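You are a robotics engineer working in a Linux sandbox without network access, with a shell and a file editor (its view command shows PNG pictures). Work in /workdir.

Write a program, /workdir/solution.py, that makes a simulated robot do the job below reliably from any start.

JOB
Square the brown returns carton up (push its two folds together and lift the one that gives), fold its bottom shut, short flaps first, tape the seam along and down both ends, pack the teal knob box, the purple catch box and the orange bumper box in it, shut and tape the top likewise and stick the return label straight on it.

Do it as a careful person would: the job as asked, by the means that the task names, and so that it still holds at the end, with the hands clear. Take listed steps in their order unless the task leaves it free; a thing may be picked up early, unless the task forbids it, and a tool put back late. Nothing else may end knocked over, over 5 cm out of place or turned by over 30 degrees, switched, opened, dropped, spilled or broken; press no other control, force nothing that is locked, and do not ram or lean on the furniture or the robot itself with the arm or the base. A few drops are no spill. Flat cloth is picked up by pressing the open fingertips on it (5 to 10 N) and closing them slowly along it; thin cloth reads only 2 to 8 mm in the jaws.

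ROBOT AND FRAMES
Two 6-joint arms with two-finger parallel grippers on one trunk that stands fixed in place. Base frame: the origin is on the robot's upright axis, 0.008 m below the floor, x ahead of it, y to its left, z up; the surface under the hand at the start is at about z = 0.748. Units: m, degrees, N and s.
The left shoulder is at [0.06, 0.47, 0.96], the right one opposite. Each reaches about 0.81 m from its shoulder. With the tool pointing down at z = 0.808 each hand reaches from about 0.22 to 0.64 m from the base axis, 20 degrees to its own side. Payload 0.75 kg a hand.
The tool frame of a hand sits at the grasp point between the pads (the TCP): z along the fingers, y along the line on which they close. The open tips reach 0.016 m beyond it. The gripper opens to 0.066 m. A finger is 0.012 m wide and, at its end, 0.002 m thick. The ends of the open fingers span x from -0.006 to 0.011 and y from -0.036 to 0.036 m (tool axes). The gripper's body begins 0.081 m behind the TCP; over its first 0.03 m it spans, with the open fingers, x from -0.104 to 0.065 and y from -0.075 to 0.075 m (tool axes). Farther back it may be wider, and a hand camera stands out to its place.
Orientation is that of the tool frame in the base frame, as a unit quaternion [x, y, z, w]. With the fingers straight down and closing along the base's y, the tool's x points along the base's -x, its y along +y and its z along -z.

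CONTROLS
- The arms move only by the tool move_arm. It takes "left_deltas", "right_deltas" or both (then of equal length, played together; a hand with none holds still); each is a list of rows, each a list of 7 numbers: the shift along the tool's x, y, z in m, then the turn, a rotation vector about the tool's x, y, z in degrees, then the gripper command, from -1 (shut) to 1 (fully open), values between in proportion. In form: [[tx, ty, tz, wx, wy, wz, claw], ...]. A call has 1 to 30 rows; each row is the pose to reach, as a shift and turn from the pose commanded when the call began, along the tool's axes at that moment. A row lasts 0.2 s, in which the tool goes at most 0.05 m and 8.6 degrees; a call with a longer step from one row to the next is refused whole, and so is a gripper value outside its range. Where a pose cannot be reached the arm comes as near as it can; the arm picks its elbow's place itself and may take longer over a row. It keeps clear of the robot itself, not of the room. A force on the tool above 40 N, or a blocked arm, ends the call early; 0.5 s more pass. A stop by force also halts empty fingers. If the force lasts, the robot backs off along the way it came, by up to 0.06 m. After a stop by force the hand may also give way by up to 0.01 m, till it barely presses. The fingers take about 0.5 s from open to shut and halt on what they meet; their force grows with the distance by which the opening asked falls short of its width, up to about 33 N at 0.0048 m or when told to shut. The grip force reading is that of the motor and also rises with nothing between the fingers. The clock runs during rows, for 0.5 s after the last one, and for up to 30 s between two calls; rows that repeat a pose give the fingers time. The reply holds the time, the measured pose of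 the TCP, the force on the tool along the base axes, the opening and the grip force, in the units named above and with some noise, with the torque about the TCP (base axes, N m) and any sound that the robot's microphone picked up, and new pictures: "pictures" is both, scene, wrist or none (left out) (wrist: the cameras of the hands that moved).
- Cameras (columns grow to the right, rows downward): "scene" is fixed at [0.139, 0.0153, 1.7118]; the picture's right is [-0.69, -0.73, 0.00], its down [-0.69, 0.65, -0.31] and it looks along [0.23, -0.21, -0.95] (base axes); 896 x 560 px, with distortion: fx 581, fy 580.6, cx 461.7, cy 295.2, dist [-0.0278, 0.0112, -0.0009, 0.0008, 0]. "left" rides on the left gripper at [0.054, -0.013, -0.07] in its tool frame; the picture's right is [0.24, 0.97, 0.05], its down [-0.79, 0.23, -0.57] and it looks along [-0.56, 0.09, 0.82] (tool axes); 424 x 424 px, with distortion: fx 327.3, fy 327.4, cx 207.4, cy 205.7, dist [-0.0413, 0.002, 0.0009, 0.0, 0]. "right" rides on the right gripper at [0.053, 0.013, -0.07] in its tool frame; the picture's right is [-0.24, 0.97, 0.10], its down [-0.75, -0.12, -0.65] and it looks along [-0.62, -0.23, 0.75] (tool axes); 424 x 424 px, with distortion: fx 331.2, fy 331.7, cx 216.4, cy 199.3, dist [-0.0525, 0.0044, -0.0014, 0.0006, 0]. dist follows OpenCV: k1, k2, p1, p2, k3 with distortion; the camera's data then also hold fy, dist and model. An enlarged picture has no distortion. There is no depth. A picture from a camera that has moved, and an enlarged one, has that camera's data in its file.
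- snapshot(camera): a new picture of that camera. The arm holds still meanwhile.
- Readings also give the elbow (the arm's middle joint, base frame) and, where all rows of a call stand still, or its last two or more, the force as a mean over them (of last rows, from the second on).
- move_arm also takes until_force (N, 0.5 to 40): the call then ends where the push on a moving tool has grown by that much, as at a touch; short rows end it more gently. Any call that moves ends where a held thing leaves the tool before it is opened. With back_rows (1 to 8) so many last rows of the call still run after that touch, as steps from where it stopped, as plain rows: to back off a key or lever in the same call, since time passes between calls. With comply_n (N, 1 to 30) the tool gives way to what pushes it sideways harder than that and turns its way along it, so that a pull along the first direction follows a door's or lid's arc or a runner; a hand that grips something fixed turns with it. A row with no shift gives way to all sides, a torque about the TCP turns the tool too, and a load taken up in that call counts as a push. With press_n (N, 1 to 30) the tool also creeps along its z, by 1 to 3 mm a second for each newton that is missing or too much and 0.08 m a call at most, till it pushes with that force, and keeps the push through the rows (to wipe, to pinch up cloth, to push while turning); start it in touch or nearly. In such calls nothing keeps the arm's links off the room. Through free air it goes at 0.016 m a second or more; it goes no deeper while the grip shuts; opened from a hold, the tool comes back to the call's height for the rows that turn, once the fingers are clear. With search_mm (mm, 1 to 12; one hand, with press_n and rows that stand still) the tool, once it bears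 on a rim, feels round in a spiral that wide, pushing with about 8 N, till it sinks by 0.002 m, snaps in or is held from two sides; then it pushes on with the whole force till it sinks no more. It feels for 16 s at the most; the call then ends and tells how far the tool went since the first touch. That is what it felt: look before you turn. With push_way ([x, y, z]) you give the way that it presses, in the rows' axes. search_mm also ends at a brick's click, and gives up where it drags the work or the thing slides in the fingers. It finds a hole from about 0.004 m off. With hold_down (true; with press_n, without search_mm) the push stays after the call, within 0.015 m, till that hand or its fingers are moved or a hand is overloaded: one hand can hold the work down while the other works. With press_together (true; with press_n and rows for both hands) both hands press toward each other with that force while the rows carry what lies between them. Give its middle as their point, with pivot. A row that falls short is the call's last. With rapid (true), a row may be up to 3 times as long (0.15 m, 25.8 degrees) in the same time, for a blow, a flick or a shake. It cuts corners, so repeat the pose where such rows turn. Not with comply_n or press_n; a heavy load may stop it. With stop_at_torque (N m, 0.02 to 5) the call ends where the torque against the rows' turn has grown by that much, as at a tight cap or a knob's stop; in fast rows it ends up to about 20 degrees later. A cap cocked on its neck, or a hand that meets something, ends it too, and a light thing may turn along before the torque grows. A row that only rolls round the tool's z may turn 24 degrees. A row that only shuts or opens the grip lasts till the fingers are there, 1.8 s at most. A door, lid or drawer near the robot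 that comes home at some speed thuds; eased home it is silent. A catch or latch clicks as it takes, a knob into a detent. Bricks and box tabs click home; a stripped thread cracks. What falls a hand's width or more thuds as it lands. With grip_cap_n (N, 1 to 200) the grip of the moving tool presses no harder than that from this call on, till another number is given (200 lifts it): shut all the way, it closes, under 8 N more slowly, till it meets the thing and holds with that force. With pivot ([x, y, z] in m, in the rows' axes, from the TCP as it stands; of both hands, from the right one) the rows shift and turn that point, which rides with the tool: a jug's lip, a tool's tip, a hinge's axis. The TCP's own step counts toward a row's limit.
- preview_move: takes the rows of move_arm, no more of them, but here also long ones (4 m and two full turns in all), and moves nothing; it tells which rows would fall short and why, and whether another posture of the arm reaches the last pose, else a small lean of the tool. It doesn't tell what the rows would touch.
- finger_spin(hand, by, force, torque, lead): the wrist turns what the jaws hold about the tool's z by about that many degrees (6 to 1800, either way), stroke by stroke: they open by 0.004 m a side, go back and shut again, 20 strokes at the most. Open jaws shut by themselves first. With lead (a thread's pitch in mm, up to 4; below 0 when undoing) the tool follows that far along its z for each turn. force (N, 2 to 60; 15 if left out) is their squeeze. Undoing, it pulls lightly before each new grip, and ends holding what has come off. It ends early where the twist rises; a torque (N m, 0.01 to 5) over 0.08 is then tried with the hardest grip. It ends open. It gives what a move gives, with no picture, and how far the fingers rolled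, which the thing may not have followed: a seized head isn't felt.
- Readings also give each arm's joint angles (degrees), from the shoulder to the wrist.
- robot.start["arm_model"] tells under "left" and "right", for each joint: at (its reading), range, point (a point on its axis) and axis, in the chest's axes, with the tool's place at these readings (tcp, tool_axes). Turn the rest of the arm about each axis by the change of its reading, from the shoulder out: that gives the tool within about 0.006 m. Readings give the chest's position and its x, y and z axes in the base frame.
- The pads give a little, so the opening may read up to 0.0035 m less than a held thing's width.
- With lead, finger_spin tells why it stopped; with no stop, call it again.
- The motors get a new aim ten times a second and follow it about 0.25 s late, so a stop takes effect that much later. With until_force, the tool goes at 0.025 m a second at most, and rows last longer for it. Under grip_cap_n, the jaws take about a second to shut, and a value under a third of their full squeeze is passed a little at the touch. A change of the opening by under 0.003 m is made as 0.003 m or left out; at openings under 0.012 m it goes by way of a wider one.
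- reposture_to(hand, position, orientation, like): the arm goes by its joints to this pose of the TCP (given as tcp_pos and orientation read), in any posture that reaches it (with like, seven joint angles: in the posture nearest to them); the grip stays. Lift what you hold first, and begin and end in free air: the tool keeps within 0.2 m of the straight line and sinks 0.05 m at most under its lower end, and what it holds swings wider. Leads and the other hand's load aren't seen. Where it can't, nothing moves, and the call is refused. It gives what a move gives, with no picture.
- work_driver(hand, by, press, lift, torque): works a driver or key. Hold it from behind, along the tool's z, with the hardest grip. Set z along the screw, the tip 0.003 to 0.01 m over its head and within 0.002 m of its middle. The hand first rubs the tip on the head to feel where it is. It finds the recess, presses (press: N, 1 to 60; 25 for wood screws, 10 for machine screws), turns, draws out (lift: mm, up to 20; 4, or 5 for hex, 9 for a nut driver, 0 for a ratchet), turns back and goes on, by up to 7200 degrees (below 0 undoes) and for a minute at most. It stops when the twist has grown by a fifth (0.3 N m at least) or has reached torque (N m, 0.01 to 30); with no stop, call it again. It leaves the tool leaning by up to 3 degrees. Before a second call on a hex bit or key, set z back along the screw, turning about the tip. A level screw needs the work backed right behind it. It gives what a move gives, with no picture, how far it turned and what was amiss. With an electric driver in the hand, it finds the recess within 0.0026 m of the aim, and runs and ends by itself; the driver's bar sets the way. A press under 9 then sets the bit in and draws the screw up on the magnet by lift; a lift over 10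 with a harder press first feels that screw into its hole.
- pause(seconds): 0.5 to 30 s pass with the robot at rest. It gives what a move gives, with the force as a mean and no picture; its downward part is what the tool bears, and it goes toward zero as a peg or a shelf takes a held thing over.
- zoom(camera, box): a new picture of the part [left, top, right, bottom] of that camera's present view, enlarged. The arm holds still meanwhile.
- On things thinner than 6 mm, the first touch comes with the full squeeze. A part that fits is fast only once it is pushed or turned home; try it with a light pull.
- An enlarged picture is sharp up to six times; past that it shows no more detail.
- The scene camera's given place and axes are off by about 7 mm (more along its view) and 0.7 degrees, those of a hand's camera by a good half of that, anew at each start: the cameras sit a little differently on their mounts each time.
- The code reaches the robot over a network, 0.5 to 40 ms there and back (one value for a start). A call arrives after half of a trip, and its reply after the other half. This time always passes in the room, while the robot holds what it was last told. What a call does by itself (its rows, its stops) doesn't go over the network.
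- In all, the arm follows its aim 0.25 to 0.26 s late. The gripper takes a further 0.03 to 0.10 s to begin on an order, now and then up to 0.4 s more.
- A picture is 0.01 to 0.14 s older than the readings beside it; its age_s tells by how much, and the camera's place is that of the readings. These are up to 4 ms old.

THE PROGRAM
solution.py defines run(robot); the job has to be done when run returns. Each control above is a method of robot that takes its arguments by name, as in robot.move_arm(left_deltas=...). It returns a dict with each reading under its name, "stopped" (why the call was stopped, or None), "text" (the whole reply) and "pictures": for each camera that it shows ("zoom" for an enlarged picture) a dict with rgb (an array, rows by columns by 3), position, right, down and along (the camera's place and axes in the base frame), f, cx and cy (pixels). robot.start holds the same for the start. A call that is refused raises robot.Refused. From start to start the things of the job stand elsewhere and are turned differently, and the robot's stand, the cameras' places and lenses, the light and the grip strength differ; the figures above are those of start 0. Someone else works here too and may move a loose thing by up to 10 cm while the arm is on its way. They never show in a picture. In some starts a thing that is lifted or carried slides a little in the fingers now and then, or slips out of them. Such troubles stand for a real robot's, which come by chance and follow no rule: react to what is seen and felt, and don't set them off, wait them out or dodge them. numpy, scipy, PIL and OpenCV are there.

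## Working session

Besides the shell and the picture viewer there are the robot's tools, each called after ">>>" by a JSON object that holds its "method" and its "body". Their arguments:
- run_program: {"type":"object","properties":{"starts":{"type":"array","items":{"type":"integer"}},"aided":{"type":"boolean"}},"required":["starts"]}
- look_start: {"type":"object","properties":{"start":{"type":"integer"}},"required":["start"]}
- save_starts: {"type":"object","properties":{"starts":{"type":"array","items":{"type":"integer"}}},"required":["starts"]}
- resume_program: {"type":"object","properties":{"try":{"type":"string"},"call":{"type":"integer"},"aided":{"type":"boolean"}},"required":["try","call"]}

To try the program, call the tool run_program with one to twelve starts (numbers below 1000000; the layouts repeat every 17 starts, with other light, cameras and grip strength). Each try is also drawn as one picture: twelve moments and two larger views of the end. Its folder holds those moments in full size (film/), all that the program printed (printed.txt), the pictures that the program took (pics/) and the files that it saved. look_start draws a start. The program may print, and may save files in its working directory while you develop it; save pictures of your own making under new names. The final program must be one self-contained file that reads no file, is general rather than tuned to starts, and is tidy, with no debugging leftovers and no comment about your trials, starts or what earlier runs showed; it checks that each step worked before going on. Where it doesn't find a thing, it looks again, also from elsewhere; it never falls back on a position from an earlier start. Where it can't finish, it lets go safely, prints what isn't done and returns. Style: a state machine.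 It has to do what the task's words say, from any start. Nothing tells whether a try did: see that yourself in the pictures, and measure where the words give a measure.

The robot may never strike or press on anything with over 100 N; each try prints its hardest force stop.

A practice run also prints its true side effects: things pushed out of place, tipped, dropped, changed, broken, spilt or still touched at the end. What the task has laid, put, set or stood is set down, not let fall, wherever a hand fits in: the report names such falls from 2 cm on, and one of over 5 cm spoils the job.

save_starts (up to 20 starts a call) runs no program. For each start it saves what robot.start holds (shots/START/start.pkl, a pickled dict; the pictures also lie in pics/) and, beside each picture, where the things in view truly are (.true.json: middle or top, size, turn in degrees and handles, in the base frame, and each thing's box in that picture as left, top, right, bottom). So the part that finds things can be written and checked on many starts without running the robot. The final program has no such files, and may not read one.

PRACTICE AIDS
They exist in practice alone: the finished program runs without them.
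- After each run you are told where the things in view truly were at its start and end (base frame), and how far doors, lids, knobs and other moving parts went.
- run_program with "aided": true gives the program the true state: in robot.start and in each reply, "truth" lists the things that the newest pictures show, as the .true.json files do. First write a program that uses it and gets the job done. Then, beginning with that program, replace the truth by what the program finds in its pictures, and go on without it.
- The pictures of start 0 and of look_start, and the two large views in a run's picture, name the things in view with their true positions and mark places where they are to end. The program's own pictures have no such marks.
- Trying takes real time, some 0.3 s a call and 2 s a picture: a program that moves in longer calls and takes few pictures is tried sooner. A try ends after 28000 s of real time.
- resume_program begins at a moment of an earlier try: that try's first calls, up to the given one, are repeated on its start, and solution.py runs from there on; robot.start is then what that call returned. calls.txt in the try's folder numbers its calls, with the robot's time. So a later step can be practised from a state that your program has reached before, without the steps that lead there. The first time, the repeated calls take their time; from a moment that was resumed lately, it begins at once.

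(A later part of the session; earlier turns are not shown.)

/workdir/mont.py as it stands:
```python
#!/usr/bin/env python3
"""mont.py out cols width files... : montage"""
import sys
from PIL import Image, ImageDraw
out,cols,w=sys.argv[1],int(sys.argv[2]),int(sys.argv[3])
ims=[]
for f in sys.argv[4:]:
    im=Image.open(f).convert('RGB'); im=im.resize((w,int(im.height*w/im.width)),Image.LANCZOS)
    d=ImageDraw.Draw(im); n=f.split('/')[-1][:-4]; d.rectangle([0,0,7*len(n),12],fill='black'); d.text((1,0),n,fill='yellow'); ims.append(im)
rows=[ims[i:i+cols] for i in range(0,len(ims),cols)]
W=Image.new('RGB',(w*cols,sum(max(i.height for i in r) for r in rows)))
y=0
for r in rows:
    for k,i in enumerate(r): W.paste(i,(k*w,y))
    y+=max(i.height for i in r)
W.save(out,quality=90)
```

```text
truly, at the start (base frame, m): brown returns carton middle [0.425, -0.079, 0.751], turned -82.0 degrees; teal knob box middle [0.298, 0.102, 0.768], turned -127.0 degrees; brown returns carton inside top [0.381, -0.084, 0.828], turned -82.0 degrees; purple catch box middle [0.426, 0.172, 0.767], turned 122.0 degrees; orange bumper box middle [0.327, 0.226, 0.765], turned 44.0 degrees; return label middle [0.551, 0.173, 0.824], turned -88.0 degrees; door panel middle [0.325, 0.322, 0.764], turned -1.0 degrees; door panel middle [0.472, 0.317, 0.764], turned 8.0 degrees; label feeder middle [0.577, 0.174, 0.787], turned -88.0 degrees; brown returns carton left bottom flap middle [0.336, -0.055, 0.757], turned to 0.0 degrees (shut 90.0, open 0.0); brown returns carton front bottom flap middle [0.337, -0.09, 0.751], turned to 0.0 degrees (shut 90.0, open 0.0); brown returns carton back bottom flap middle [0.357, -0.239, 0.76], turned to 0.0 degrees (shut 90.0, open 0.0); brown returns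 carton left wall middle [0.421, -0.044, 0.757], turned to 2.0 degrees (shut 90.0, open 0.0); brown returns carton back wall middle [0.445, -0.227, 0.76], turned to 178.0 degrees (shut 90.0, open 0.0); press-in hinge middle [0.608, 0.305, 0.788], turned -113.0 degrees; plain stile middle [0.429, 0.44, 0.759], turned -179.0 degrees
truly, at the end (base frame, m): brown returns carton middle [0.411, -0.101, 0.801], turned -35.0 degrees; return label middle [0.385, -0.138, 0.854], turned -127.0 degrees; door panel middle [0.325, 0.322, 0.764], turned -1.0 degrees; red tape gun middle [0.414, -0.405, 0.778], turned -11.0 degrees; plain stile middle [0.429, 0.44, 0.759], turned -179.0 degrees; brown returns carton back top flap middle [0.346, -0.197, 0.852], turned to 90.2 degrees (shut 90.0, open 0.0); brown returns carton back wall middle [0.324, -0.228, 0.802], turned to 91.2 degrees (shut 90.0, open 0.0); brown returns carton right top flap middle [0.427, -0.208, 0.848], turned to 89.9 degrees (shut 90.0, open 0.0); door panel middle [0.472, 0.317, 0.764], turned 8.0 degrees; brown returns carton right wall middle [0.459, -0.229, 0.802], turned to 88.8 degrees (shut 90.0, open 0.0); brown returns carton left top flap middle [0.308, -0.121, 0.848], turned to 89.9 degrees (shut 90.0, open 0.0); brown returns carton front top flap middle [0.389, -0.132, 0.852], turned to 90.2 degrees (shut 90.0, open 0.0); brown returns carton back bottom flap middle [0.346, -0.197, 0.751], turned to 90.0 degrees (shut 90.0, open 0.0); brown returns carton left wall middle [0.276, -0.1, 0.802], turned to 88.8 degrees (shut 90.0, open 0.0)
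truly, parts that move: brown returns carton left bottom flap turns from 90 (shut) to 0 (open) degrees: 0 at the start, 0 to 163.1 on the way, 89.7 at the end; brown returns carton front bottom flap turns from 90 (shut) to 0 (open) degrees: 0 at the start, 0 to 90.6 on the way, 90 at the end; brown returns carton back bottom flap turns from 90 (shut) to 0 (open) degrees: 0 at the start, -1.9 to 90.5 on the way, 90 at the end; brown returns carton left wall turns from 90 (shut) to 0 (open) degrees: 2 at the start, 2 to 135 on the way, 88.8 at the end; brown returns carton back wall turns from 90 (shut) to 0 (open) degrees: 178 at the start, 45 to 178 on the way, 91.2 at the end; brown returns carton left top flap turns from 90 (shut) to 0 (open) degrees: 0 at the start, -1.4 to 157 on the way, 89.9 at the end; brown returns carton front top flap turns from 90 (shut) to 0 (open) degrees: 0 at the start, -2.3 to 90.5 on the way, 90.2 at the end; brown returns carton right bottom flap turns from 90 (shut) to 0 (open) degrees: -0 at the start, -0 to 162.5 on the way, 89.8 at the end

start 911: the program ran to its end; ended at 1366 s after 619 calls; force stops 0; side effects: none; picture: runs/119_start911/film.png
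truly, at the start (base frame, m): teal knob box middle [0.402, 0.041, 0.764], turned 4.0 degrees; brown returns carton inside top [0.488, -0.126, 0.825], turned -105.0 degrees; purple catch box middle [0.544, 0.079, 0.763], turned -51.0 degrees; orange bumper box middle [0.406, 0.161, 0.761], turned -22.0 degrees; return label middle [0.656, 0.113, 0.822], turned -89.0 degrees; door panel middle [0.396, 0.278, 0.762], turned -9.0 degrees; brown returns carton back bottom flap middle [0.406, -0.259, 0.758], turned to 0.0 degrees (shut 90.0, open 0.0); brown returns carton front bottom flap middle [0.445, -0.114, 0.748], turned to 0.0 degrees (shut 90.0, open 0.0); brown returns carton left bottom flap middle [0.458, -0.081, 0.755], turned to 0.0 degrees (shut 90.0, open 0.0); brown returns carton back wall middle [0.492, -0.282, 0.758], turned to 178.0 degrees (shut 90.0, open 0.0); brown returns carton left wall middle [0.54, -0.103, 0.755], turned to 2.0 degrees (shut 90.0, open 0.0); door panel middle [0.546, 0.284, 0.762], turned 4.0 degrees; plain stile middle [0.507, 0.386, 0.757], turned -177.0 degrees; brown returns carton back top flap middle [0.577, -0.305, 0.758], turned to 0.0 degrees (shut 90.0, open 0.0); brown returns carton front top flap middle [0.617, -0.16, 0.748], turned to 0.0 degrees (shut 90.0, open 0.0); brown returns carton left top flap middle [0.622, -0.125, 0.755], turned to 0.0 degrees (shut 90.0, open 0.0)
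truly, at the end (base frame, m): brown returns carton middle [0.49, -0.105, 0.799], turned -39.0 degrees; return label middle [0.456, -0.138, 0.851], turned -131.0 degrees; locking bar middle [0.367, 0.644, 0.756], turned -90.0 degrees; door panel middle [0.396, 0.278, 0.762], turned -9.0 degrees; plain stile middle [0.507, 0.386, 0.757], turned -177.0 degrees; door panel middle [0.546, 0.284, 0.762], turned 4.0 degrees
truly, parts that move: brown returns carton back bottom flap turns from 90 (shut) to 0 (open) degrees: 0 at the start, -5.2 to 90.6 on the way, 90 at the end; brown returns carton front bottom flap turns from 90 (shut) to 0 (open) degrees: 0 at the start, -2.3 to 90.7 on the way, 90 at the end; brown returns carton left bottom flap turns from 90 (shut) to 0 (open) degrees: 0 at the start, 0 to 165.4 on the way, 89.7 at the end; brown returns carton back wall turns from 90 (shut) to 0 (open) degrees: 178 at the start, 45 to 178 on the way, 90.9 at the end; brown returns carton left wall turns from 90 (shut) to 0 (open) degrees: 2 at the start, 2 to 135 on the way, 89.1 at the end; brown returns carton back top flap turns from 90 (shut) to 0 (open) degrees: 0 at the start, -3.2 to 90.6 on the way, 90.5 at the end; brown returns carton front top flap turns from 90 (shut) to 0 (open) degrees: 0 at the start, -0.5 to 90.7 on the way, 90.4 at the end; brown returns carton left top flap turns from 90 (shut) to 0 (open) degrees: 0 at the start, -0.5 to 163.3 on the way, 93.2 at the end
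Setback in PACK: the fingers have come down on the teal knob box

start 913: the program ran to its end; ended at 1395 s after 650 calls; force stops 0; side effects: none; picture: runs/119_start913/film.png
truly, at the start (base frame, m): brown returns carton middle [0.362, -0.17, 0.744], turned -81.0 degrees; teal knob box middle [0.317, 0.003, 0.76], turned -27.0 degrees; brown returns carton inside top [0.318, -0.177, 0.82], turned -81.0 degrees; purple catch box middle [0.426, 0.005, 0.759], turned 91.0 degrees; orange bumper box middle [0.33, 0.119, 0.757], turned -157.0 degrees; return label middle [0.581, 0.072, 0.817], turned -84.0 degrees; door panel middle [0.326, 0.207, 0.757], turned 4.0 degrees; door panel middle [0.474, 0.215, 0.757], turned 15.0 degrees; brown returns carton left wall middle [0.356, -0.135, 0.75], turned to 2.0 degrees (shut 90.0, open 0.0); brown returns carton left bottom flap middle [0.273, -0.149, 0.75], turned to 0.0 degrees (shut 90.0, open 0.0); brown returns carton left top flap middle [0.44, -0.121, 0.75], turned to 0.0 degrees (shut 90.0, open 0.0); brown returns carton front bottom flap middle [0.274, -0.184, 0.744], turned to 0.0 degrees (shut 90.0, open 0.0); plain stile middle [0.429, 0.314, 0.752], turned -176.0 degrees; label feeder middle [0.606, 0.074, 0.779], turned -84.0 degrees; brown returns carton back bottom flap middle [0.298, -0.332, 0.753], turned to 0.0 degrees (shut 90.0, open 0.0); brown returns carton back wall middle [0.386, -0.318, 0.753], turned to 178.0 degrees (shut 90.0, open 0.0)
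truly, at the end (base frame, m): brown returns carton middle [0.407, -0.121, 0.794], turned -36.0 degrees; return label middle [0.381, -0.156, 0.846], turned -126.0 degrees; locking bar middle [0.28, 0.501, 0.751], turned -91.0 degrees; red tape gun middle [0.465, -0.513, 0.771], turned -6.0 degrees; plain stile middle [0.429, 0.314, 0.752], turned -176.0 degrees; brown returns carton back top flap middle [0.341, -0.215, 0.844], turned to 90.8 degrees (shut 90.0, open 0.0); brown returns carton back wall middle [0.319, -0.246, 0.794], turned to 90.4 degrees (shut 90.0, open 0.0); door panel middle [0.326, 0.207, 0.757], turned 4.0 degrees; brown returns carton right top flap middle [0.423, -0.226, 0.836], turned to 97.4 degrees (shut 90.0, open 0.0); brown returns carton right wall middle [0.454, -0.248, 0.794], turned to 89.6 degrees (shut 90.0, open 0.0); door panel middle [0.474, 0.215, 0.757], turned 15.0 degrees; brown returns carton left top flap middle [0.303, -0.14, 0.837], turned to 96.4 degrees (shut 90.0, open 0.0)
truly, parts that move: brown returns carton left wall turns from 90 (shut) to 0 (open) degrees: 2 at the start, 2 to 135 on the way, 89.6 at the end; brown returns carton left bottom flap turns from 90 (shut) to 0 (open) degrees: 0 at the start, 0 to 157 on the way, 89.7 at the end; brown returns carton left top flap turns from 90 (shut) to 0 (open) degrees: 0 at the start, -1.4 to 166.1 on the way, 96.4 at the end; brown returns carton front bottom flap turns from 90 (shut) to 0 (open) degrees: 0 at the start, 0 to 90.5 on the way, 90 at the end; brown returns carton back bottom flap turns from 90 (shut) to 0 (open) degrees: 0 at the start, -5.8 to 90.5 on the way, 90 at the end; brown returns carton back wall turns from 90 (shut) to 0 (open) degrees: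 178 at the start, 45 to 178 on the way, 90.4 at the end; brown returns carton back top flap turns from 90 (shut) to 0 (open) degrees: 0 at the start, -3 to 91 on the way, 90.8 at the end; brown returns carton front top flap turns from 90 (shut) to 0 (open) degrees: 0 at the start, -2.2 to 91.1 on the way, 90.7 at the end
Setback in CHECK_TAPE: some tape is missing

start 915: the program ran to its end; ended at 1461 s after 676 calls; force stops 0; side effects: none; picture: runs/119_start915/film.png
truly, at the start (base frame, m): brown returns carton middle [0.415, -0.106, 0.744], turned -89.0 degrees; teal knob box middle [0.327, 0.061, 0.761], turned -16.0 degrees; brown returns carton inside top [0.371, -0.107, 0.821], turned -89.0 degrees; purple catch box middle [0.414, 0.151, 0.76], turned 84.0 degrees; orange bumper box middle [0.304, 0.163, 0.758], turned -74.0 degrees; return label middle [0.534, 0.127, 0.818], turned -89.0 degrees; brown returns carton front bottom flap middle [0.326, -0.108, 0.744], turned to 0.0 degrees (shut 90.0, open 0.0); brown returns carton left bottom flap middle [0.329, -0.073, 0.751], turned to 0.0 degrees (shut 90.0, open 0.0); brown returns carton back bottom flap middle [0.33, -0.258, 0.753], turned to 0.0 degrees (shut 90.0, open 0.0); brown returns carton left wall middle [0.414, -0.071, 0.751], turned to 2.0 degrees (shut 90.0, open 0.0); brown returns carton back wall middle [0.419, -0.256, 0.753], turned to 178.0 degrees (shut 90.0, open 0.0); brown returns carton left top flap middle [0.499, -0.069, 0.751], turned to 0.0 degrees (shut 90.0, open 0.0); brown returns carton front top flap middle [0.504, -0.104, 0.744], turned to 0.0 degrees (shut 90.0, open 0.0); brown returns carton back top flap middle [0.508, -0.254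, 0.753], turned to 0.0 degrees (shut 90.0, open 0.0); door panel middle [0.32, 0.292, 0.758], turned 1.0 degrees; label feeder middle [0.56, 0.128, 0.78], turned -89.0 degrees
truly, at the end (base frame, m): brown returns carton middle [0.412, -0.097, 0.795], turned -36.0 degrees; return label middle [0.382, -0.133, 0.847], turned -127.0 degrees; locking bar middle [0.303, 0.598, 0.752], turned -95.0 degrees; plain stile middle [0.427, 0.394, 0.752], turned -179.0 degrees; red tape gun middle [0.449, -0.489, 0.772], turned 62.0 degrees; door panel middle [0.32, 0.292, 0.758], turned 1.0 degrees; door panel middle [0.456, 0.295, 0.758], turned 1.0 degrees; brown returns carton back wall middle [0.322, -0.222, 0.795], turned to 90.3 degrees (shut 90.0, open 0.0); brown returns carton back top flap middle [0.345, -0.191, 0.845], turned to 90.3 degrees (shut 90.0, open 0.0); brown returns carton right top flap middle [0.427, -0.203, 0.84], turned to 92.7 degrees (shut 90.0, open 0.0); brown returns carton right wall middle [0.458, -0.225, 0.795], turned to 89.7 degrees (shut 90.0, open 0.0)
truly, parts that move: brown returns carton front bottom flap turns from 90 (shut) to 0 (open) degrees: 0 at the start, 0 to 90.6 on the way, 90 at the end; brown returns carton left bottom flap turns from 90 (shut) to 0 (open) degrees: 0 at the start, 0 to 164.5 on the way, 89.7 at the end; brown returns carton back bottom flap turns from 90 (shut) to 0 (open) degrees: 0 at the start, -8.6 to 90.5 on the way, 90 at the end; brown returns carton left wall turns from 90 (shut) to 0 (open) degrees: 2 at the start, 2 to 135 on the way, 89.7 at the end; brown returns carton back wall turns from 90 (shut) to 0 (open) degrees: 178 at the start, 45 to 178 on the way, 90.3 at the end; brown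 returns carton left top flap turns from 90 (shut) to 0 (open) degrees: 0 at the start, -2.4 to 159.1 on the way, 90.5 at the end; brown returns carton front top flap turns from 90 (shut) to 0 (open) degrees: 0 at the start, -3.8 to 90.9 on the way, 90.3 at the end; brown returns carton back top flap turns from 90 (shut) to 0 (open) degrees: 0 at the start, -2.9 to 90.5 on the way, 90.3 at the end
Setback in CREASE_SHORT: a short flap has sprung back
Setback in PACK: the fingers have come down on the orange bumper box
Setback in CHECK_TAPE: some tape is missing

start 916: the program ran to its end; ended at 733 s after 380 calls; force stops 0; side effects: none; picture: runs/119_start916/film.png
truly, at the start (base frame, m): brown returns carton middle [0.355, -0.208, 0.735], turned -88.0 degrees; teal knob box middle [0.283, -0.061, 0.752], turned -6.0 degrees; brown returns carton inside top [0.311, -0.21, 0.812], turned -88.0 degrees; purple catch box middle [0.351, 0.067, 0.751], turned 96.0 degrees; orange bumper box middle [0.232, 0.035, 0.749], turned 102.0 degrees; return label middle [0.474, 0.025, 0.808], turned -88.0 degrees; label feeder middle [0.5, 0.025, 0.771], turned -88.0 degrees; brown returns carton left wall middle [0.354, -0.173, 0.742], turned to 2.0 degrees (shut 90.0, open 0.0); brown returns carton left bottom flap middle [0.269, -0.176, 0.742], turned to 0.0 degrees (shut 90.0, open 0.0); brown returns carton front bottom flap middle [0.266, -0.211, 0.735], turned to 0.0 degrees (shut 90.0, open 0.0); brown returns carton back wall middle [0.359, -0.358, 0.744], turned to 178.0 degrees (shut 90.0, open 0.0); brown returns carton left top flap middle [0.439, -0.171, 0.742], turned to 0.0 degrees (shut 90.0, open 0.0); brown returns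 carton front top flap middle [0.444, -0.206, 0.735], turned to 0.0 degrees (shut 90.0, open 0.0); brown returns carton back bottom flap middle [0.27, -0.361, 0.744], turned to 0.0 degrees (shut 90.0, open 0.0); brown returns carton back top flap middle [0.448, -0.356, 0.744], turned to 0.0 degrees (shut 90.0, open 0.0); door panel middle [0.4, 0.201, 0.748], turned 2.0 degrees
truly, at the end (base frame, m): brown returns carton middle [0.321, -0.224, 0.86], turned -31.0 degrees; teal knob box middle [0.261, -0.542, 0.752], turned -66.0 degrees; brown returns carton inside top [0.361, -0.159, 0.904], turned -31.0 degrees; purple catch box middle [0.351, 0.067, 0.751], turned 96.0 degrees; orange bumper box middle [0.232, 0.035, 0.749], turned 102.0 degrees; return label middle [0.474, 0.025, 0.808], turned -89.0 degrees; red tape gun middle [0.386, -0.567, 0.762], turned 34.0 degrees; brown returns carton front bottom flap middle [0.321, -0.224, 0.949], turned to 0.1 degrees (shut 90.0, open 0.0); plain stile middle [0.367, 0.292, 0.743], turned -178.0 degrees; brown returns carton right bottom flap middle [0.424, -0.197, 0.905], turned to 93.0 degrees (shut 90.0, open 0.0); door panel middle [0.26, 0.189, 0.748], turned 2.0 degrees; brown returns carton right wall middle [0.457, -0.217, 0.86], turned to 89.8 degrees (shut 90.0, open 0.0); brown returns carton front top flap middle [0.321, -0.224, 0.771], turned to 0.0 degrees (shut 90.0, open 0.0); door panel middle [0.4, 0.201, 0.748], turned 2.0 degrees; door leaflet middle [0.639, 0.544, 0.866], turned -88.0 degrees; brown returns carton left bottom flap middle [0.298, -0.12, 0.899], turned to 100.7 degrees (shut 90.0, open 0.0)
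truly, parts that move: brown returns carton left wall turns from 90 (shut) to 0 (open) degrees: 2 at the start, 2 to 135 on the way, 89.8 at the end; brown returns carton left bottom flap turns from 90 (shut) to 0 (open) degrees: 0 at the start, -0.1 to 166.3 on the way, 100.7 at the end; brown returns carton front bottom flap turns from 90 (shut) to 0 (open) degrees: 0 at the start, -2.6 to 0.6 on the way, 0.1 at the end; brown returns carton back wall turns from 90 (shut) to 0 (open) degrees: 178 at the start, 45 to 178 on the way, 90.2 at the end; brown returns carton left top flap turns from 90 (shut) to 0 (open) degrees: 0 at the start, 0 to 1.3 on the way, 1 at the end; brown returns carton front top flap turns from 90 (shut) to 0 (open) degrees: 0 at the start, -0.1 to 1.8 on the way, 0 at the end; brown returns carton back bottom flap turns from 90 (shut) to 0 (open) degrees: 0 at the start, -3.8 to 0.4 on the way, 0.4 at the end; brown returns carton back top flap turns from 90 (shut) to 0 (open) degrees: 0 at the start, -3.8 to 1.9 on the way, 1 at the end
Setback in CREASE_SHORT: a short flap has sprung back
Setback in CREASE_SHORT: a short flap has sprung back
Setback in CREASE_SHORT: a short flap has sprung back
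Setback in CREASE_SHORT: a short flap has sprung back
Setback in CREASE_SHORT: a short flap has sprung back
Setback in CREASE_SHORT: a short flap has sprung back
Setback in CREASE_SHORT: a short flap has sprung back
Setback in CREASE_SHORT: a short flap has sprung back
Setback in CREASE_SHORT: a short flap has sprung back
Setback in CREASE_SHORT: a short flap has sprung back
Not done: taping the bottom shut, turning over, packing the teal knob box, packing the purple catch box, packing the orange bumper box, taping the top shut, sticking the return label on straight

start 917: the program ran to its end; ended at 1370 s after 638 calls; force stops 0; side effects: none; picture: runs/119_start917/film.png
truly, at the start (base frame, m): brown returns carton middle [0.386, -0.131, 0.734], turned -92.0 degrees; teal knob box middle [0.36, 0.196, 0.751], turned -174.0 degrees; brown returns carton inside top [0.341, -0.129, 0.81], turned -92.0 degrees; purple catch box middle [0.487, 0.065, 0.75], turned -75.0 degrees; orange bumper box middle [0.358, 0.101, 0.748], turned -2.0 degrees; return label middle [0.621, 0.108, 0.807], turned -99.0 degrees; brown returns carton left bottom flap middle [0.302, -0.093, 0.74], turned to 0.0 degrees (shut 90.0, open 0.0); brown returns carton front bottom flap middle [0.297, -0.128, 0.734], turned to 0.0 degrees (shut 90.0, open 0.0); brown returns carton left wall middle [0.387, -0.096, 0.74], turned to 2.0 degrees (shut 90.0, open 0.0); brown returns carton back bottom flap middle [0.293, -0.278, 0.743], turned to 0.0 degrees (shut 90.0, open 0.0); door panel middle [0.386, 0.292, 0.747], turned -2.0 degrees; brown returns carton back wall middle [0.381, -0.281, 0.743], turned to 178.0 degrees (shut 90.0, open 0.0); brown returns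 carton left top flap middle [0.472, -0.098, 0.74], turned to 0.0 degrees (shut 90.0, open 0.0); brown returns carton front top flap middle [0.475, -0.133, 0.734], turned to 0.0 degrees (shut 90.0, open 0.0); brown returns carton back top flap middle [0.47, -0.283, 0.743], turned to 0.0 degrees (shut 90.0, open 0.0); door panel middle [0.556, 0.287, 0.747], turned -14.0 degrees
truly, at the end (base frame, m): brown returns carton middle [0.42, -0.098, 0.784], turned -38.0 degrees; return label middle [0.389, -0.134, 0.837], turned -128.0 degrees; brown returns carton back top flap middle [0.353, -0.192, 0.835], turned to 90.3 degrees (shut 90.0, open 0.0); door panel middle [0.386, 0.292, 0.747], turned -2.0 degrees; red tape gun middle [0.477, -0.462, 0.761], turned -3.0 degrees; brown returns carton back wall middle [0.329, -0.222, 0.784], turned to 91.4 degrees (shut 90.0, open 0.0); brown returns carton right top flap middle [0.433, -0.206, 0.829], turned to 93.7 degrees (shut 90.0, open 0.0); plain stile middle [0.5, 0.387, 0.741], turned 178.0 degrees; brown returns carton right wall middle [0.463, -0.228, 0.784], turned to 88.6 degrees (shut 90.0, open 0.0); brown returns carton left top flap middle [0.317, -0.114, 0.831], turned to 90.5 degrees (shut 90.0, open 0.0); brown returns carton front top flap middle [0.397, -0.128, 0.835], turned to 90.3 degrees (shut 90.0, open 0.0); door panel middle [0.556, 0.287, 0.747], turned -14.0 degrees
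truly, parts that move: brown returns carton left bottom flap turns from 90 (shut) to 0 (open) degrees: 0 at the start, 0 to 163.6 on the way, 89.7 at the end; brown returns carton front bottom flap turns from 90 (shut) to 0 (open) degrees: 0 at the start, -2.4 to 90.6 on the way, 90 at the end; brown returns carton left wall turns from 90 (shut) to 0 (open) degrees: 2 at the start, 2 to 135 on the way, 88.6 at the end; brown returns carton back bottom flap turns from 90 (shut) to 0 (open) degrees: 0 at the start, -6.2 to 90.5 on the way, 90 at the end; brown returns carton back wall turns from 90 (shut) to 0 (open) degrees: 178 at the start, 45 to 178 on the way, 91.4 at the end; brown returns carton left top flap turns from 90 (shut) to 0 (open) degrees: 0 at the start, -2 to 161.6 on the way, 90.5 at the end; brown returns carton front top flap turns from 90 (shut) to 0 (open) degrees: 0 at the start, -17 to 90.6 on the way, 90.3 at the end; brown returns carton back top flap turns from 90 (shut) to 0 (open) degrees: 0 at the start, -23.1 to 90.5 on the way, 90.3 at the end
Setback in FOLD_SHORT: a flap has sprung back
Setback in FOLD_SHORT: a short flap is caught
```

```bash
cd /workdir; cp solution.py cache/final_119.py; RUNS='119*' python3 exp/t_ends.py; tail -32 runs/119_start916/calls.txt | tr '\n' ';'; python3 mont.py v/a.jpg 3 520 $(ls runs/119_start916/pics/*.png | tail -8)
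```

```text
runs/119_start901 [259, 263, 574] [263, 574]
runs/119_start902 [301, 306, 311, 360, 364, 673] [364, 673]
runs/119_start905 [302, 307, 312, 363, 367, 693] [367, 693]
runs/119_start906 [327, 331, 621] [331, 621]
runs/119_start907 [329, 333, 670] [333, 670]
runs/119_start908 [357, 362, 367, 420, 424, 734] [424, 734]
runs/119_start909 [286, 290, 602] [290, 602]
runs/119_start911 [284, 289, 294, 299, 625, 631, 636] [299, 636]
runs/119_start913 [297, 302, 307, 356, 376, 667] [376, 667]
runs/119_start915 [301, 635, 640, 645, 695] [301, 695]
runs/119_start916 [] []
runs/119_start917 [309, 313, 653] [313, 653]
349 674.5 s snapshot;350 678.0 s move_arm;351 679.5 s move_arm;352 681.0 s move_arm;353 684.6 s move_arm;354 686.1 s move_arm;355 687.3 s move_arm;356 691.4 s move_arm;357 691.4 s zoom;358 691.4 s snapshot;359 691.5 s snapshot;360 697.2 s move_arm;361 700.3 s move_arm;362 700.4 s zoom;363 700.4 s snapshot;364 705.8 s move_arm;365 707.0 s move_arm;366 708.6 s move_arm;367 710.6 s pause;368 711.6 s move_arm;369 715.9 s move_arm;370 720.0 s move_arm;371 720.0 s zoom;372 720.1 s snapshot;373 720.1 s snapshot;374 723.4 s reposture_to;375 724.4 s move_arm;376 725.7 s move_arm;377 726.5 s reposture_to;378 727.4 s move_arm;379 728.7 s move_arm;380 733.1 s move_arm;
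```

View /workdir/v/a.jpg

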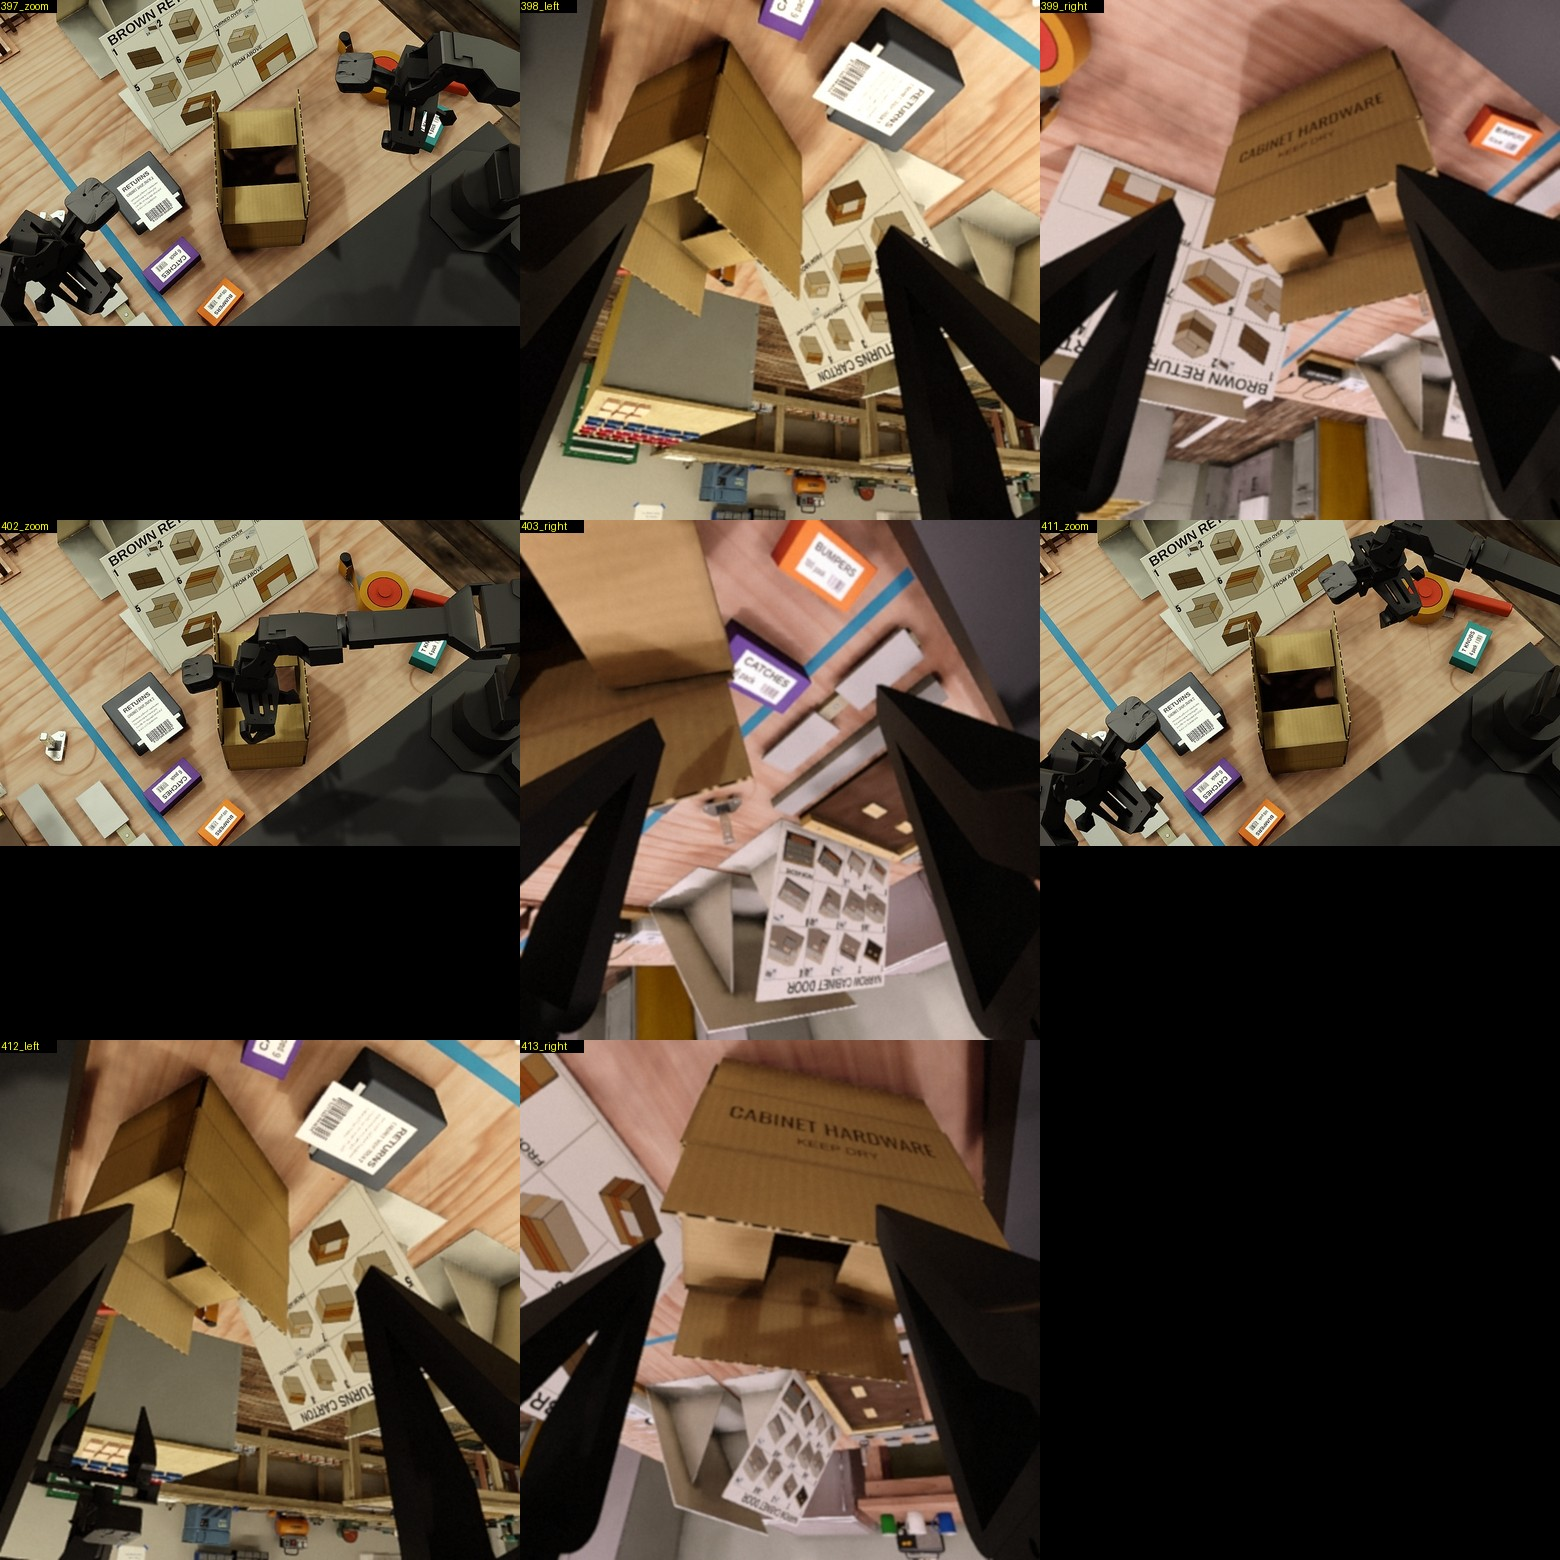

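```bash
cd /workdir; cat src/p4_fitting.py; sed -n 1,75p src/p3_cameras.py; cat sim.py | head -60
```

```text
# ---------------------------------------------------------------- fitting outlines to pictures

# Points along a thing's edges, the edges' directions there, and the slabs that may hide them.
Outline = namedtuple("Outline", "points tangents slabs")


@functools.cache
def cube_edges(counts):
    rows = [(np.roll(((2 * i + 1) / count - 1, a, b), axis), np.roll(X, axis))
            for axis, count in enumerate(counts) for i in range(count) for a in (-1, 1) for b in (-1, 1)]
    return tuple(map(np.array, zip(*rows)))


def slab_outline(slab, counts):
    """A slab's edges, with `counts` points on each one that runs along its three axes."""
    points, tangents = cube_edges(counts)
    return Outline(slab.centre + points * slab.half @ slab.axes.T, tangents @ slab.axes.T, [slab])


def line_outline(start, end, count):
    points = start + np.outer((np.arange(count) + 0.5) / count, end - start)
    return Outline(points, np.tile(unit(end - start), (count, 1)), [])


def sheet_outline(slab, counts):
    """The four edges of a thin slab's upper face."""
    corners = [slab.centre + slab.axes @ (slab.half * (a, b, 1)) for a, b in ((1, 1), (-1, 1), (-1, -1), (1, -1))]
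    return assemble([line_outline(corners[i - 1], corners[i], counts[1 - i % 2]) for i in range(4)] + [solid(slab)])


def solid(slab):
    return Outline(np.zeros((0, 3)), np.zeros((0, 3)), [slab])


def ring_outline(centre, radius, count):
    spokes = turn(2, np.arange(count) * 360 / count)
    return Outline(centre + radius * spokes[..., 0], spokes[..., 1], [])


def placed(slab, origin, axes):
    return Slab(origin + axes @ slab.centre, axes @ slab.axes, slab.half)


def assemble(parts, origin=np.zeros(3), axes=np.eye(3)):
    """Joins outlines that are given in a thing's own frame and sets them in the base frame."""
    points, tangents, slabs = zip(*parts)
    return Outline(origin + np.vstack(points) @ axes.T, np.vstack(tangents) @ axes.T,
                   [placed(slab, origin, axes) for slab in itertools.chain(*slabs)])


def edge_field(view, blur):
    """For each pixel, how clearly an edge runs through it, as a vector at twice its angle."""
    blur = round(blur)
    if blur and blur not in view.fields:
        view.fields[blur] = cv2.GaussianBlur(edge_field(view, 0), None, blur)
    elif blur not in view.fields:
        tone = cv2.GaussianBlur(np.log(view.rgb.astype(np.float32) + 25), None, 0.8)
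        tone = tone @ np.float32([(0.33, 1.1, -0.8), (0.34, 0, 1.6), (0.33, -1.1, -0.8)])
        tone[..., 1:] = cv2.GaussianBlur(tone[..., 1:], None, 0.8)
        dx, dy = (cv2.Sobel(tone, -1, *order, scale=1 / 8) for order in ((1, 0), (0, 1)))
        xx, yy, xy = (cv2.GaussianBlur(v.sum(2), None, 0.5) for v in (dx * dx, dy * dy, dx * dy))
        around = cv2.dilate(xx + yy, np.ones((5, 5))) + 4 * np.quantile(xx + yy, 0.4) + 2e-4
        view.fields[0] = np.dstack([yy - xx, -2 * xy]) / around[..., None].astype(np.float32)
    return view.fields[blur]


def trace(view, outline, others):
    """The part of an outline that a view shows: which points, their pixels and their directions there."""
    end_on = abs((unit(outline.points - view.place) * outline.tangents).sum(1)) > 0.95
    seen = view.sees(outline.points, [*outline.slabs, *others]) & ~end_on
    pixels = view.project(outline.points[seen])
    return seen, pixels, unit(view.project(outline.points[seen] + 0.001 * outline.tangents[seen]) - pixels + 1e-9)


def agreement(field, pixels, ways):
    """How well the edges at pixels (tries by points) run along the points' directions."""
    values = cv2.remap(field, pixels.astype(np.float32), None, cv2.INTER_LINEAR)
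    return values[..., 0] * (ways[:, 0] ** 2 - ways[:, 1] ** 2) + values[..., 1] * 2 * ways[:, 0] * ways[:, 1]


def pixels_per_metre(view, outline):
    return view.focal[0] / np.linalg.norm(outline.points.mean(0) - view.place)


class Fitter:
    """Fits a model, which turns parameters (x, y, yaw and more) into an outline, to some views."""

    def __init__(self, model, views, others=()):
        self.model, self.views, self.others = model, views, others

    def traces(self, outline):
        traces = [(view, *trace(view, outline, self.others)) for view in self.views]
        return [t for t in traces if t[1].sum() > 3]

    def support(self, params):
        """The mean agreement of the visible edge points, lowered where few are visible."""
        outline = self.model(params)
        scores = [agreement(edge_field(view, 0), pixels[None], ways)[0]
                  for view, _, pixels, ways in self.traces(outline)]
        return sum(map(np.sum, scores)) / (sum(map(len, scores)) + 0.05 * len(outline.points))

    def doubt(self, params):
        """How much more support another fit may get by chance."""
        return 0.6 / math.sqrt(1 + sum(seen.sum() for _, seen, _, _ in self.traces(self.model(params))))

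    def search(self, variants, shifts=np.zeros((1, 3)), blur=0.003, count=1):
        """The best few among variants of the parameters, each tried at all the level shifts."""
        scores = np.zeros((len(variants), len(shifts)))
        for score, params in zip(scores, variants):
            outline = self.model(params)
            for view, seen, _, ways in self.traces(outline):
                scale = pixels_per_metre(view, outline)
                thin = slice(None, None, 1 + len(ways) * len(shifts) // 100000)
                pixels = view.project(outline.points[seen][thin] + shifts[:, None])
                weight = len(ways) * scale ** 0.5
                score += weight * agreement(edge_field(view, blur * scale), pixels, ways[thin]).mean(1)
        best = []
        for flat in np.argsort(-scores, axis=None)[:3000]:
            variant, shift = divmod(flat, len(shifts))
            params = np.r_[variants[variant][:2] + shifts[shift, :2], variants[variant][2:]]
            if all(np.linalg.norm((params - other)[:3] / (0.015, 0.015, 10)) > 1 for other in best):
                best.append(params)
                if len(best) == count:
                    break
        return best

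    def refine(self, params, leeway, reaches=(0.004, 0.003, 0.002, 0.0015, 0.001, 0.001)):
        """Draws the outline onto the nearest edges; `leeway` is how far each parameter may be off."""
        free = np.diag(leeway)[leeway > 0]
        change = np.zeros(len(free))
        for reach in reaches:
            outline = self.model(params + change @ free)
            nudged = np.array([self.model(params + change @ free + 0.01 * step).points for step in free])
            stiffness, pull = np.eye(len(free)), -change
            for view, seen, pixels, ways in self.traces(outline):
                normals = ways[:, ::-1] * (-1, 1)
                width = max(reach * pixels_per_metre(view, outline), 1.2)
                offsets = np.linspace(-2.5, 2.5, 31)[:, None]
                profile = agreement(edge_field(view, 0), pixels + width * offsets[..., None] * normals, ways)
                weights = np.maximum(profile, 0) ** 3 * np.exp(-offsets ** 2 / 2)
                total = weights.sum(0) + 1e-6
                clarity = weights.max(0) / (weights.max(0) + 0.05) / 3
                rates = ((view.project(nudged[:, seen]) - pixels) * normals).sum(2) / (0.01 * width)
                stiffness += rates * clarity @ rates.T
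                pull = pull + rates * clarity @ (1.4 * (weights * offsets).sum(0) / total)
            change += np.linalg.solve(stiffness, pull)
        return params + change @ free

    def locate(self, guesses, leeway, radius, turns=(0,), step=0.004, count=1):
        """The best fit within a radius of some guesses, tried at the given changes of yaw."""
        span = math.ceil(radius / step) * step
        shifts = level_grid((-span, -span), (span + 1e-6,) * 2, 0, step).reshape(-1, 3)
        variants = [guess + by * np.eye(len(guess))[2] for guess in guesses for by in turns]
        return max((self.refine(start, leeway) for start in self.search(variants, shifts, 0.4 * step, count)),
                   key=self.support)


# ---------------------------------------------------------------- cameras

PLAN_LOW, PLAN_HIGH = vec(0.12, -0.8), vec(0.85, 0.45)  # corners of the area that is searched


class View:
    """A picture with its camera's pose, and the balls of the arms that may hide things in it."""

    def __init__(self, picture, hand=None, read_joints=None, claws=None):
        self.rgb = np.ascontiguousarray(picture["rgb"], np.uint8)
        self.focal = vec(picture["f"], picture.get("fy", picture["f"]))
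        self.middle = vec(picture["cx"], picture["cy"])
        self.distortion = vec(*picture.get("dist", [0] * 5))
        left, _, right = np.linalg.svd(np.column_stack([picture[k] for k in ("right", "down", "along")]))
        self.stated = self.place, self.axes = vec(*picture["position"]), left @ right
        self.hand, self.read_joints, self.claws = hand, read_joints, claws
        self.balls = np.zeros((0, 3)), np.zeros(0)
        self.fields = {}

    def corrected(self, mount, offset=None):
        """The camera's true pose, given the errors of its mount and of its arm's joints."""
        place, axes = self.stated
        if self.hand is None:
            return place + mount[:3], to_matrix(mount[3:]) @ axes
        q = self.read_joints[self.hand]
        tips, hand_axes = forward(self.hand, np.array([q, q + offset]))
        return (tips[1] + hand_axes[1] @ ((place - tips[0]) @ hand_axes[0] + mount[:3]),
                hand_axes[1] @ to_matrix(mount[3:]) @ hand_axes[0].T @ axes)

    def project(self, points):
        local = (points - self.place) @ self.axes
        xy = np.clip(local[..., :2] / np.maximum(local[..., 2:], 1e-3), -1.3, 1.3)
        square = (xy ** 2).sum(-1, keepdims=True)
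        k1, k2, p1, p2, _ = self.distortion
        skew = vec(p2, p1)
        bent = xy * (1 + k1 * square + k2 * square ** 2 + 2 * (xy @ skew)[..., None]) + square * skew
        return bent * self.focal + self.middle

    def sees(self, points, slabs=()):
        """Which points lie in the picture and behind neither the robot nor one of the slabs."""
        pixels = self.project(points)
        seen = ((pixels > 3) & (pixels < vec(*self.rgb.shape[1::-1]) - 4)).all(-1)
        seen &= ~behind_balls(self.place, points, self.balls[0], 1.15 * self.balls[1])
        return seen & ~behind_slabs(self.place, points, [SHOULDER_PLATE, *slabs])


def sample(image, pixels):
    """Values of an image at a two-dimensional array of pixel positions."""
    return cv2.remap(image, pixels.astype(np.float32), None, cv2.INTER_LINEAR,
                     borderMode=cv2.BORDER_REPLICATE)


def behind_balls(eye, points, centres, radii):
    rays, centres = points - eye, centres - eye
    lengths = np.linalg.norm(rays, axis=-1, keepdims=True)
    along = rays / lengths @ centres.T
    nearest = np.clip(along, 0, lengths)
    squares = (centres ** 2).sum(1)
    return ((squares - 2 * along * nearest + nearest ** 2 < radii ** 2) & (squares > 1.5 * radii ** 2)).any(-1)


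def behind_slabs(eye, points, slabs):
    rays = unit(eye - points)
    hidden = np.zeros(points.shape[:-1], bool)
    for slab in slabs:
        start, way = (points - slab.centre) @ slab.axes, rays @ slab.axes + 1e-12
        ends = (np.multiply.outer((-1, 1), np.ones_like(way)) * (slab.half - 1e-4) - start) / way
        hidden |= ends.max(0).min(-1) > np.maximum(ends.min(0).max(-1), 0)
    return hidden


def level_grid(low, high, height, step):
    """Points of a level rectangle: x grows down the rows and y along the columns."""
    x, y = np.meshgrid(np.arange(low[0], high[0], step), np.arange(low[1], high[1], step), indexing="ij")
    return np.dstack([x, y, np.full_like(x, height)])
# offline kinematic stand-in: sim.bench(k) gives a Bench for layout k whose looks change nothing
exec(open('/workdir/off.py').read())
def DUMP(*a,**k): pass
def TRACE(*a,**k): pass
def SAVE(*a): pass
class Fake:
    Refused=type('Refused',(Exception,),{})
    def __init__(s):
        s.q={h:vec(-20*MIRROR[h][0],-35,125,0,80,0) for h in HANDS}; s.pose={h:forward(h,s.q[h]) for h in HANDS}; s.pose={h:(p-0.016*R[:,2],R) for h,(p,R) in s.pose.items()}; s.w={h:0.066 for h in HANDS}; s.t=0; s.warn=[]; s.mover=None; s.q3=180
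        s.start=dict(s.read(),pictures=pickle.load(open('/workdir/shots/0/start.pkl','rb'))['pictures'])
    def read(s):
        r={'text':'','stopped':None,'heard':'rip, rip, rip, rip, rip'}
        for h,(p,R) in s.pose.items(): r.update({h+'_tcp_pos':p,h+'_orientation':Rotation.from_matrix(R).as_quat(),h+'_gripper_width':s.w[h],h+'_grasp_force':21,h+'_joint angles':np.insert(s.q[h]*MIRROR[h],2,0)})
        return r
    def reposture_to(s,**k): return s.read()
    def pause(s,seconds): s.t+=seconds; return s.read()
    def move_arm(s,**k):
        for h in HANDS:
            p0,R0=s.pose[h]
            for row in k.get(h+'_deltas',[]):
                n=len(k[h+'_deltas']); p,R=p0+R0@row[:3],R0@to_matrix(row[3:6]); pp,RR=s.pose[h]
                if np.linalg.norm(p-pp)>0.05 or angle_between(R,RR)>8.6: s.warn.append(f'ROW {h} {np.linalg.norm(p-pp):.3f} {angle_between(R,RR):.1f}')
                s.pose[h]=p,R; s.w[h]=0.033*(row[6]+1); q=s.q[h]=nearest(inverse(h,p+0.016*R[:,2],R),s.q[h]); s.warn+=['LIMIT']*int(abs(q[3:]).max()>175.3 and 'LIMIT' not in s.warn); s.q3=min(s.q3,q[2])
        s.t+=0.5+0.2*n; g=s.mover.clearance(LEFT,s.mover.arms[LEFT].q,ignore=s.mover.obstacles)
        if g<0.005: s.warn.append(f'ARMS {g:.3f}')
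        return s.read()
EDGE={0:.2,1:.28,2:.22,3:.19,4:.196,5:.252,6:.184,7:.308,9:.19,10:.328,12:.256,15:.224}
def bench(k):
    L=pickle.load(open(f'/workdir/cache/lay{k}.pkl','rb')); r=Fake(); m=r.mover=Mover(r)
    for h in HANDS: m.anchor(h)
    b=Bench(m); g=globals(); g['table_height']=lambda P:L[FLAT][3]; g['table_edge']=lambda *a:L.get('edge') or EDGE[k]
    def find(t,*a):
        if t.params is None: t.params=L[t.name]
        return True
    Mover.holding=lambda *a:True; Thing.find=find; Carton.sighted=lambda c,*a,**k:(c,1); Mover.error=lambda *a:NOUGHT
    Eyes.wrist=Eyes.scene=Eyes.calibrate=lambda *a:None
    b.survey(0); return b
LAYS=[k for k in range(17) if os.path.exists(f'/workdir/cache/lay{k}.pkl')]
def why(m,h,path,ignore=()):
    q=m.arms[h].postures(path); C,r=m.arms[h].balls(q,max(w.claw for w in path))
    G={n:min(((distance_to(s,C)-r).min(),np.unravel_index((distance_to(s,C)-r).argmin(),C.shape[:2])) for s in S) for n,S in m.obstacles.items() if n not in ignore}; n=min(G,key=G.get)
    M=np.minimum(q-JOINT_LOW,JOINT_HIGH-q); i,j=np.unravel_index(M.argmin(),M.shape)
    return f"{h[0]}: q3 {q[:,2].min():.0f} q{j+1}={q[i,j]:.0f}@{i} {n[:5]} {G[n][0]*1000:.0f}@{G[n][1][0]}b{G[n][1][1]}"+(' WIND' if abs(np.diff(q,axis=0)).max(initial=0)>120 else '')
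Mover.closing_in=lambda m:0
def plot(b,extra=(),title=''):
    im=np.full((330,600,3),255,np.uint8); px=lambda p:np.c_[(0.45-np.array(p)[...,1])*500,(0.8-np.array(p)[...,0])*500].astype(np.int32)
    def poly(s,c):
        P=s.centre+np.array(list(itertools.product((-1,1),repeat=3)))*s.half@s.axes.T; cv2.polylines(im,[cv2.convexHull(px(P))],True,c,1,cv2.LINE_AA)
    for n,S in b.mover.obstacles.items():
        for s in S: poly(s,{TEAL:(160,160,0),PURPLE:(200,0,160),ORANGE:(0,130,255),'unknown':(200,200,200),GUN:(0,0,200)}.get(n,(0,0,0)))
    for s in extra: poly(s,(0,180,0))
    cv2.polylines(im,[px(b.own_area[:,0])],True,(255,120,120),1); cv2.polylines(im,[px([(b.edge,-1),(b.edge,1)])],False,(0,80,120),1); cv2.putText(im,title,(5,20),0,0.6,(0,0,0)); return im
def state(path):
    import io
    class U(pickle.Unpickler):
        def persistent_load(s,k):
            if k[0]=='robot': return None
            if k[0]=='g': return globals()[k[1]]
            if k[0]=='img': return np.zeros(k[1],np.uint8)
            t=things_of_the_job()[k[1]]; t.params=k[2]; return t
```

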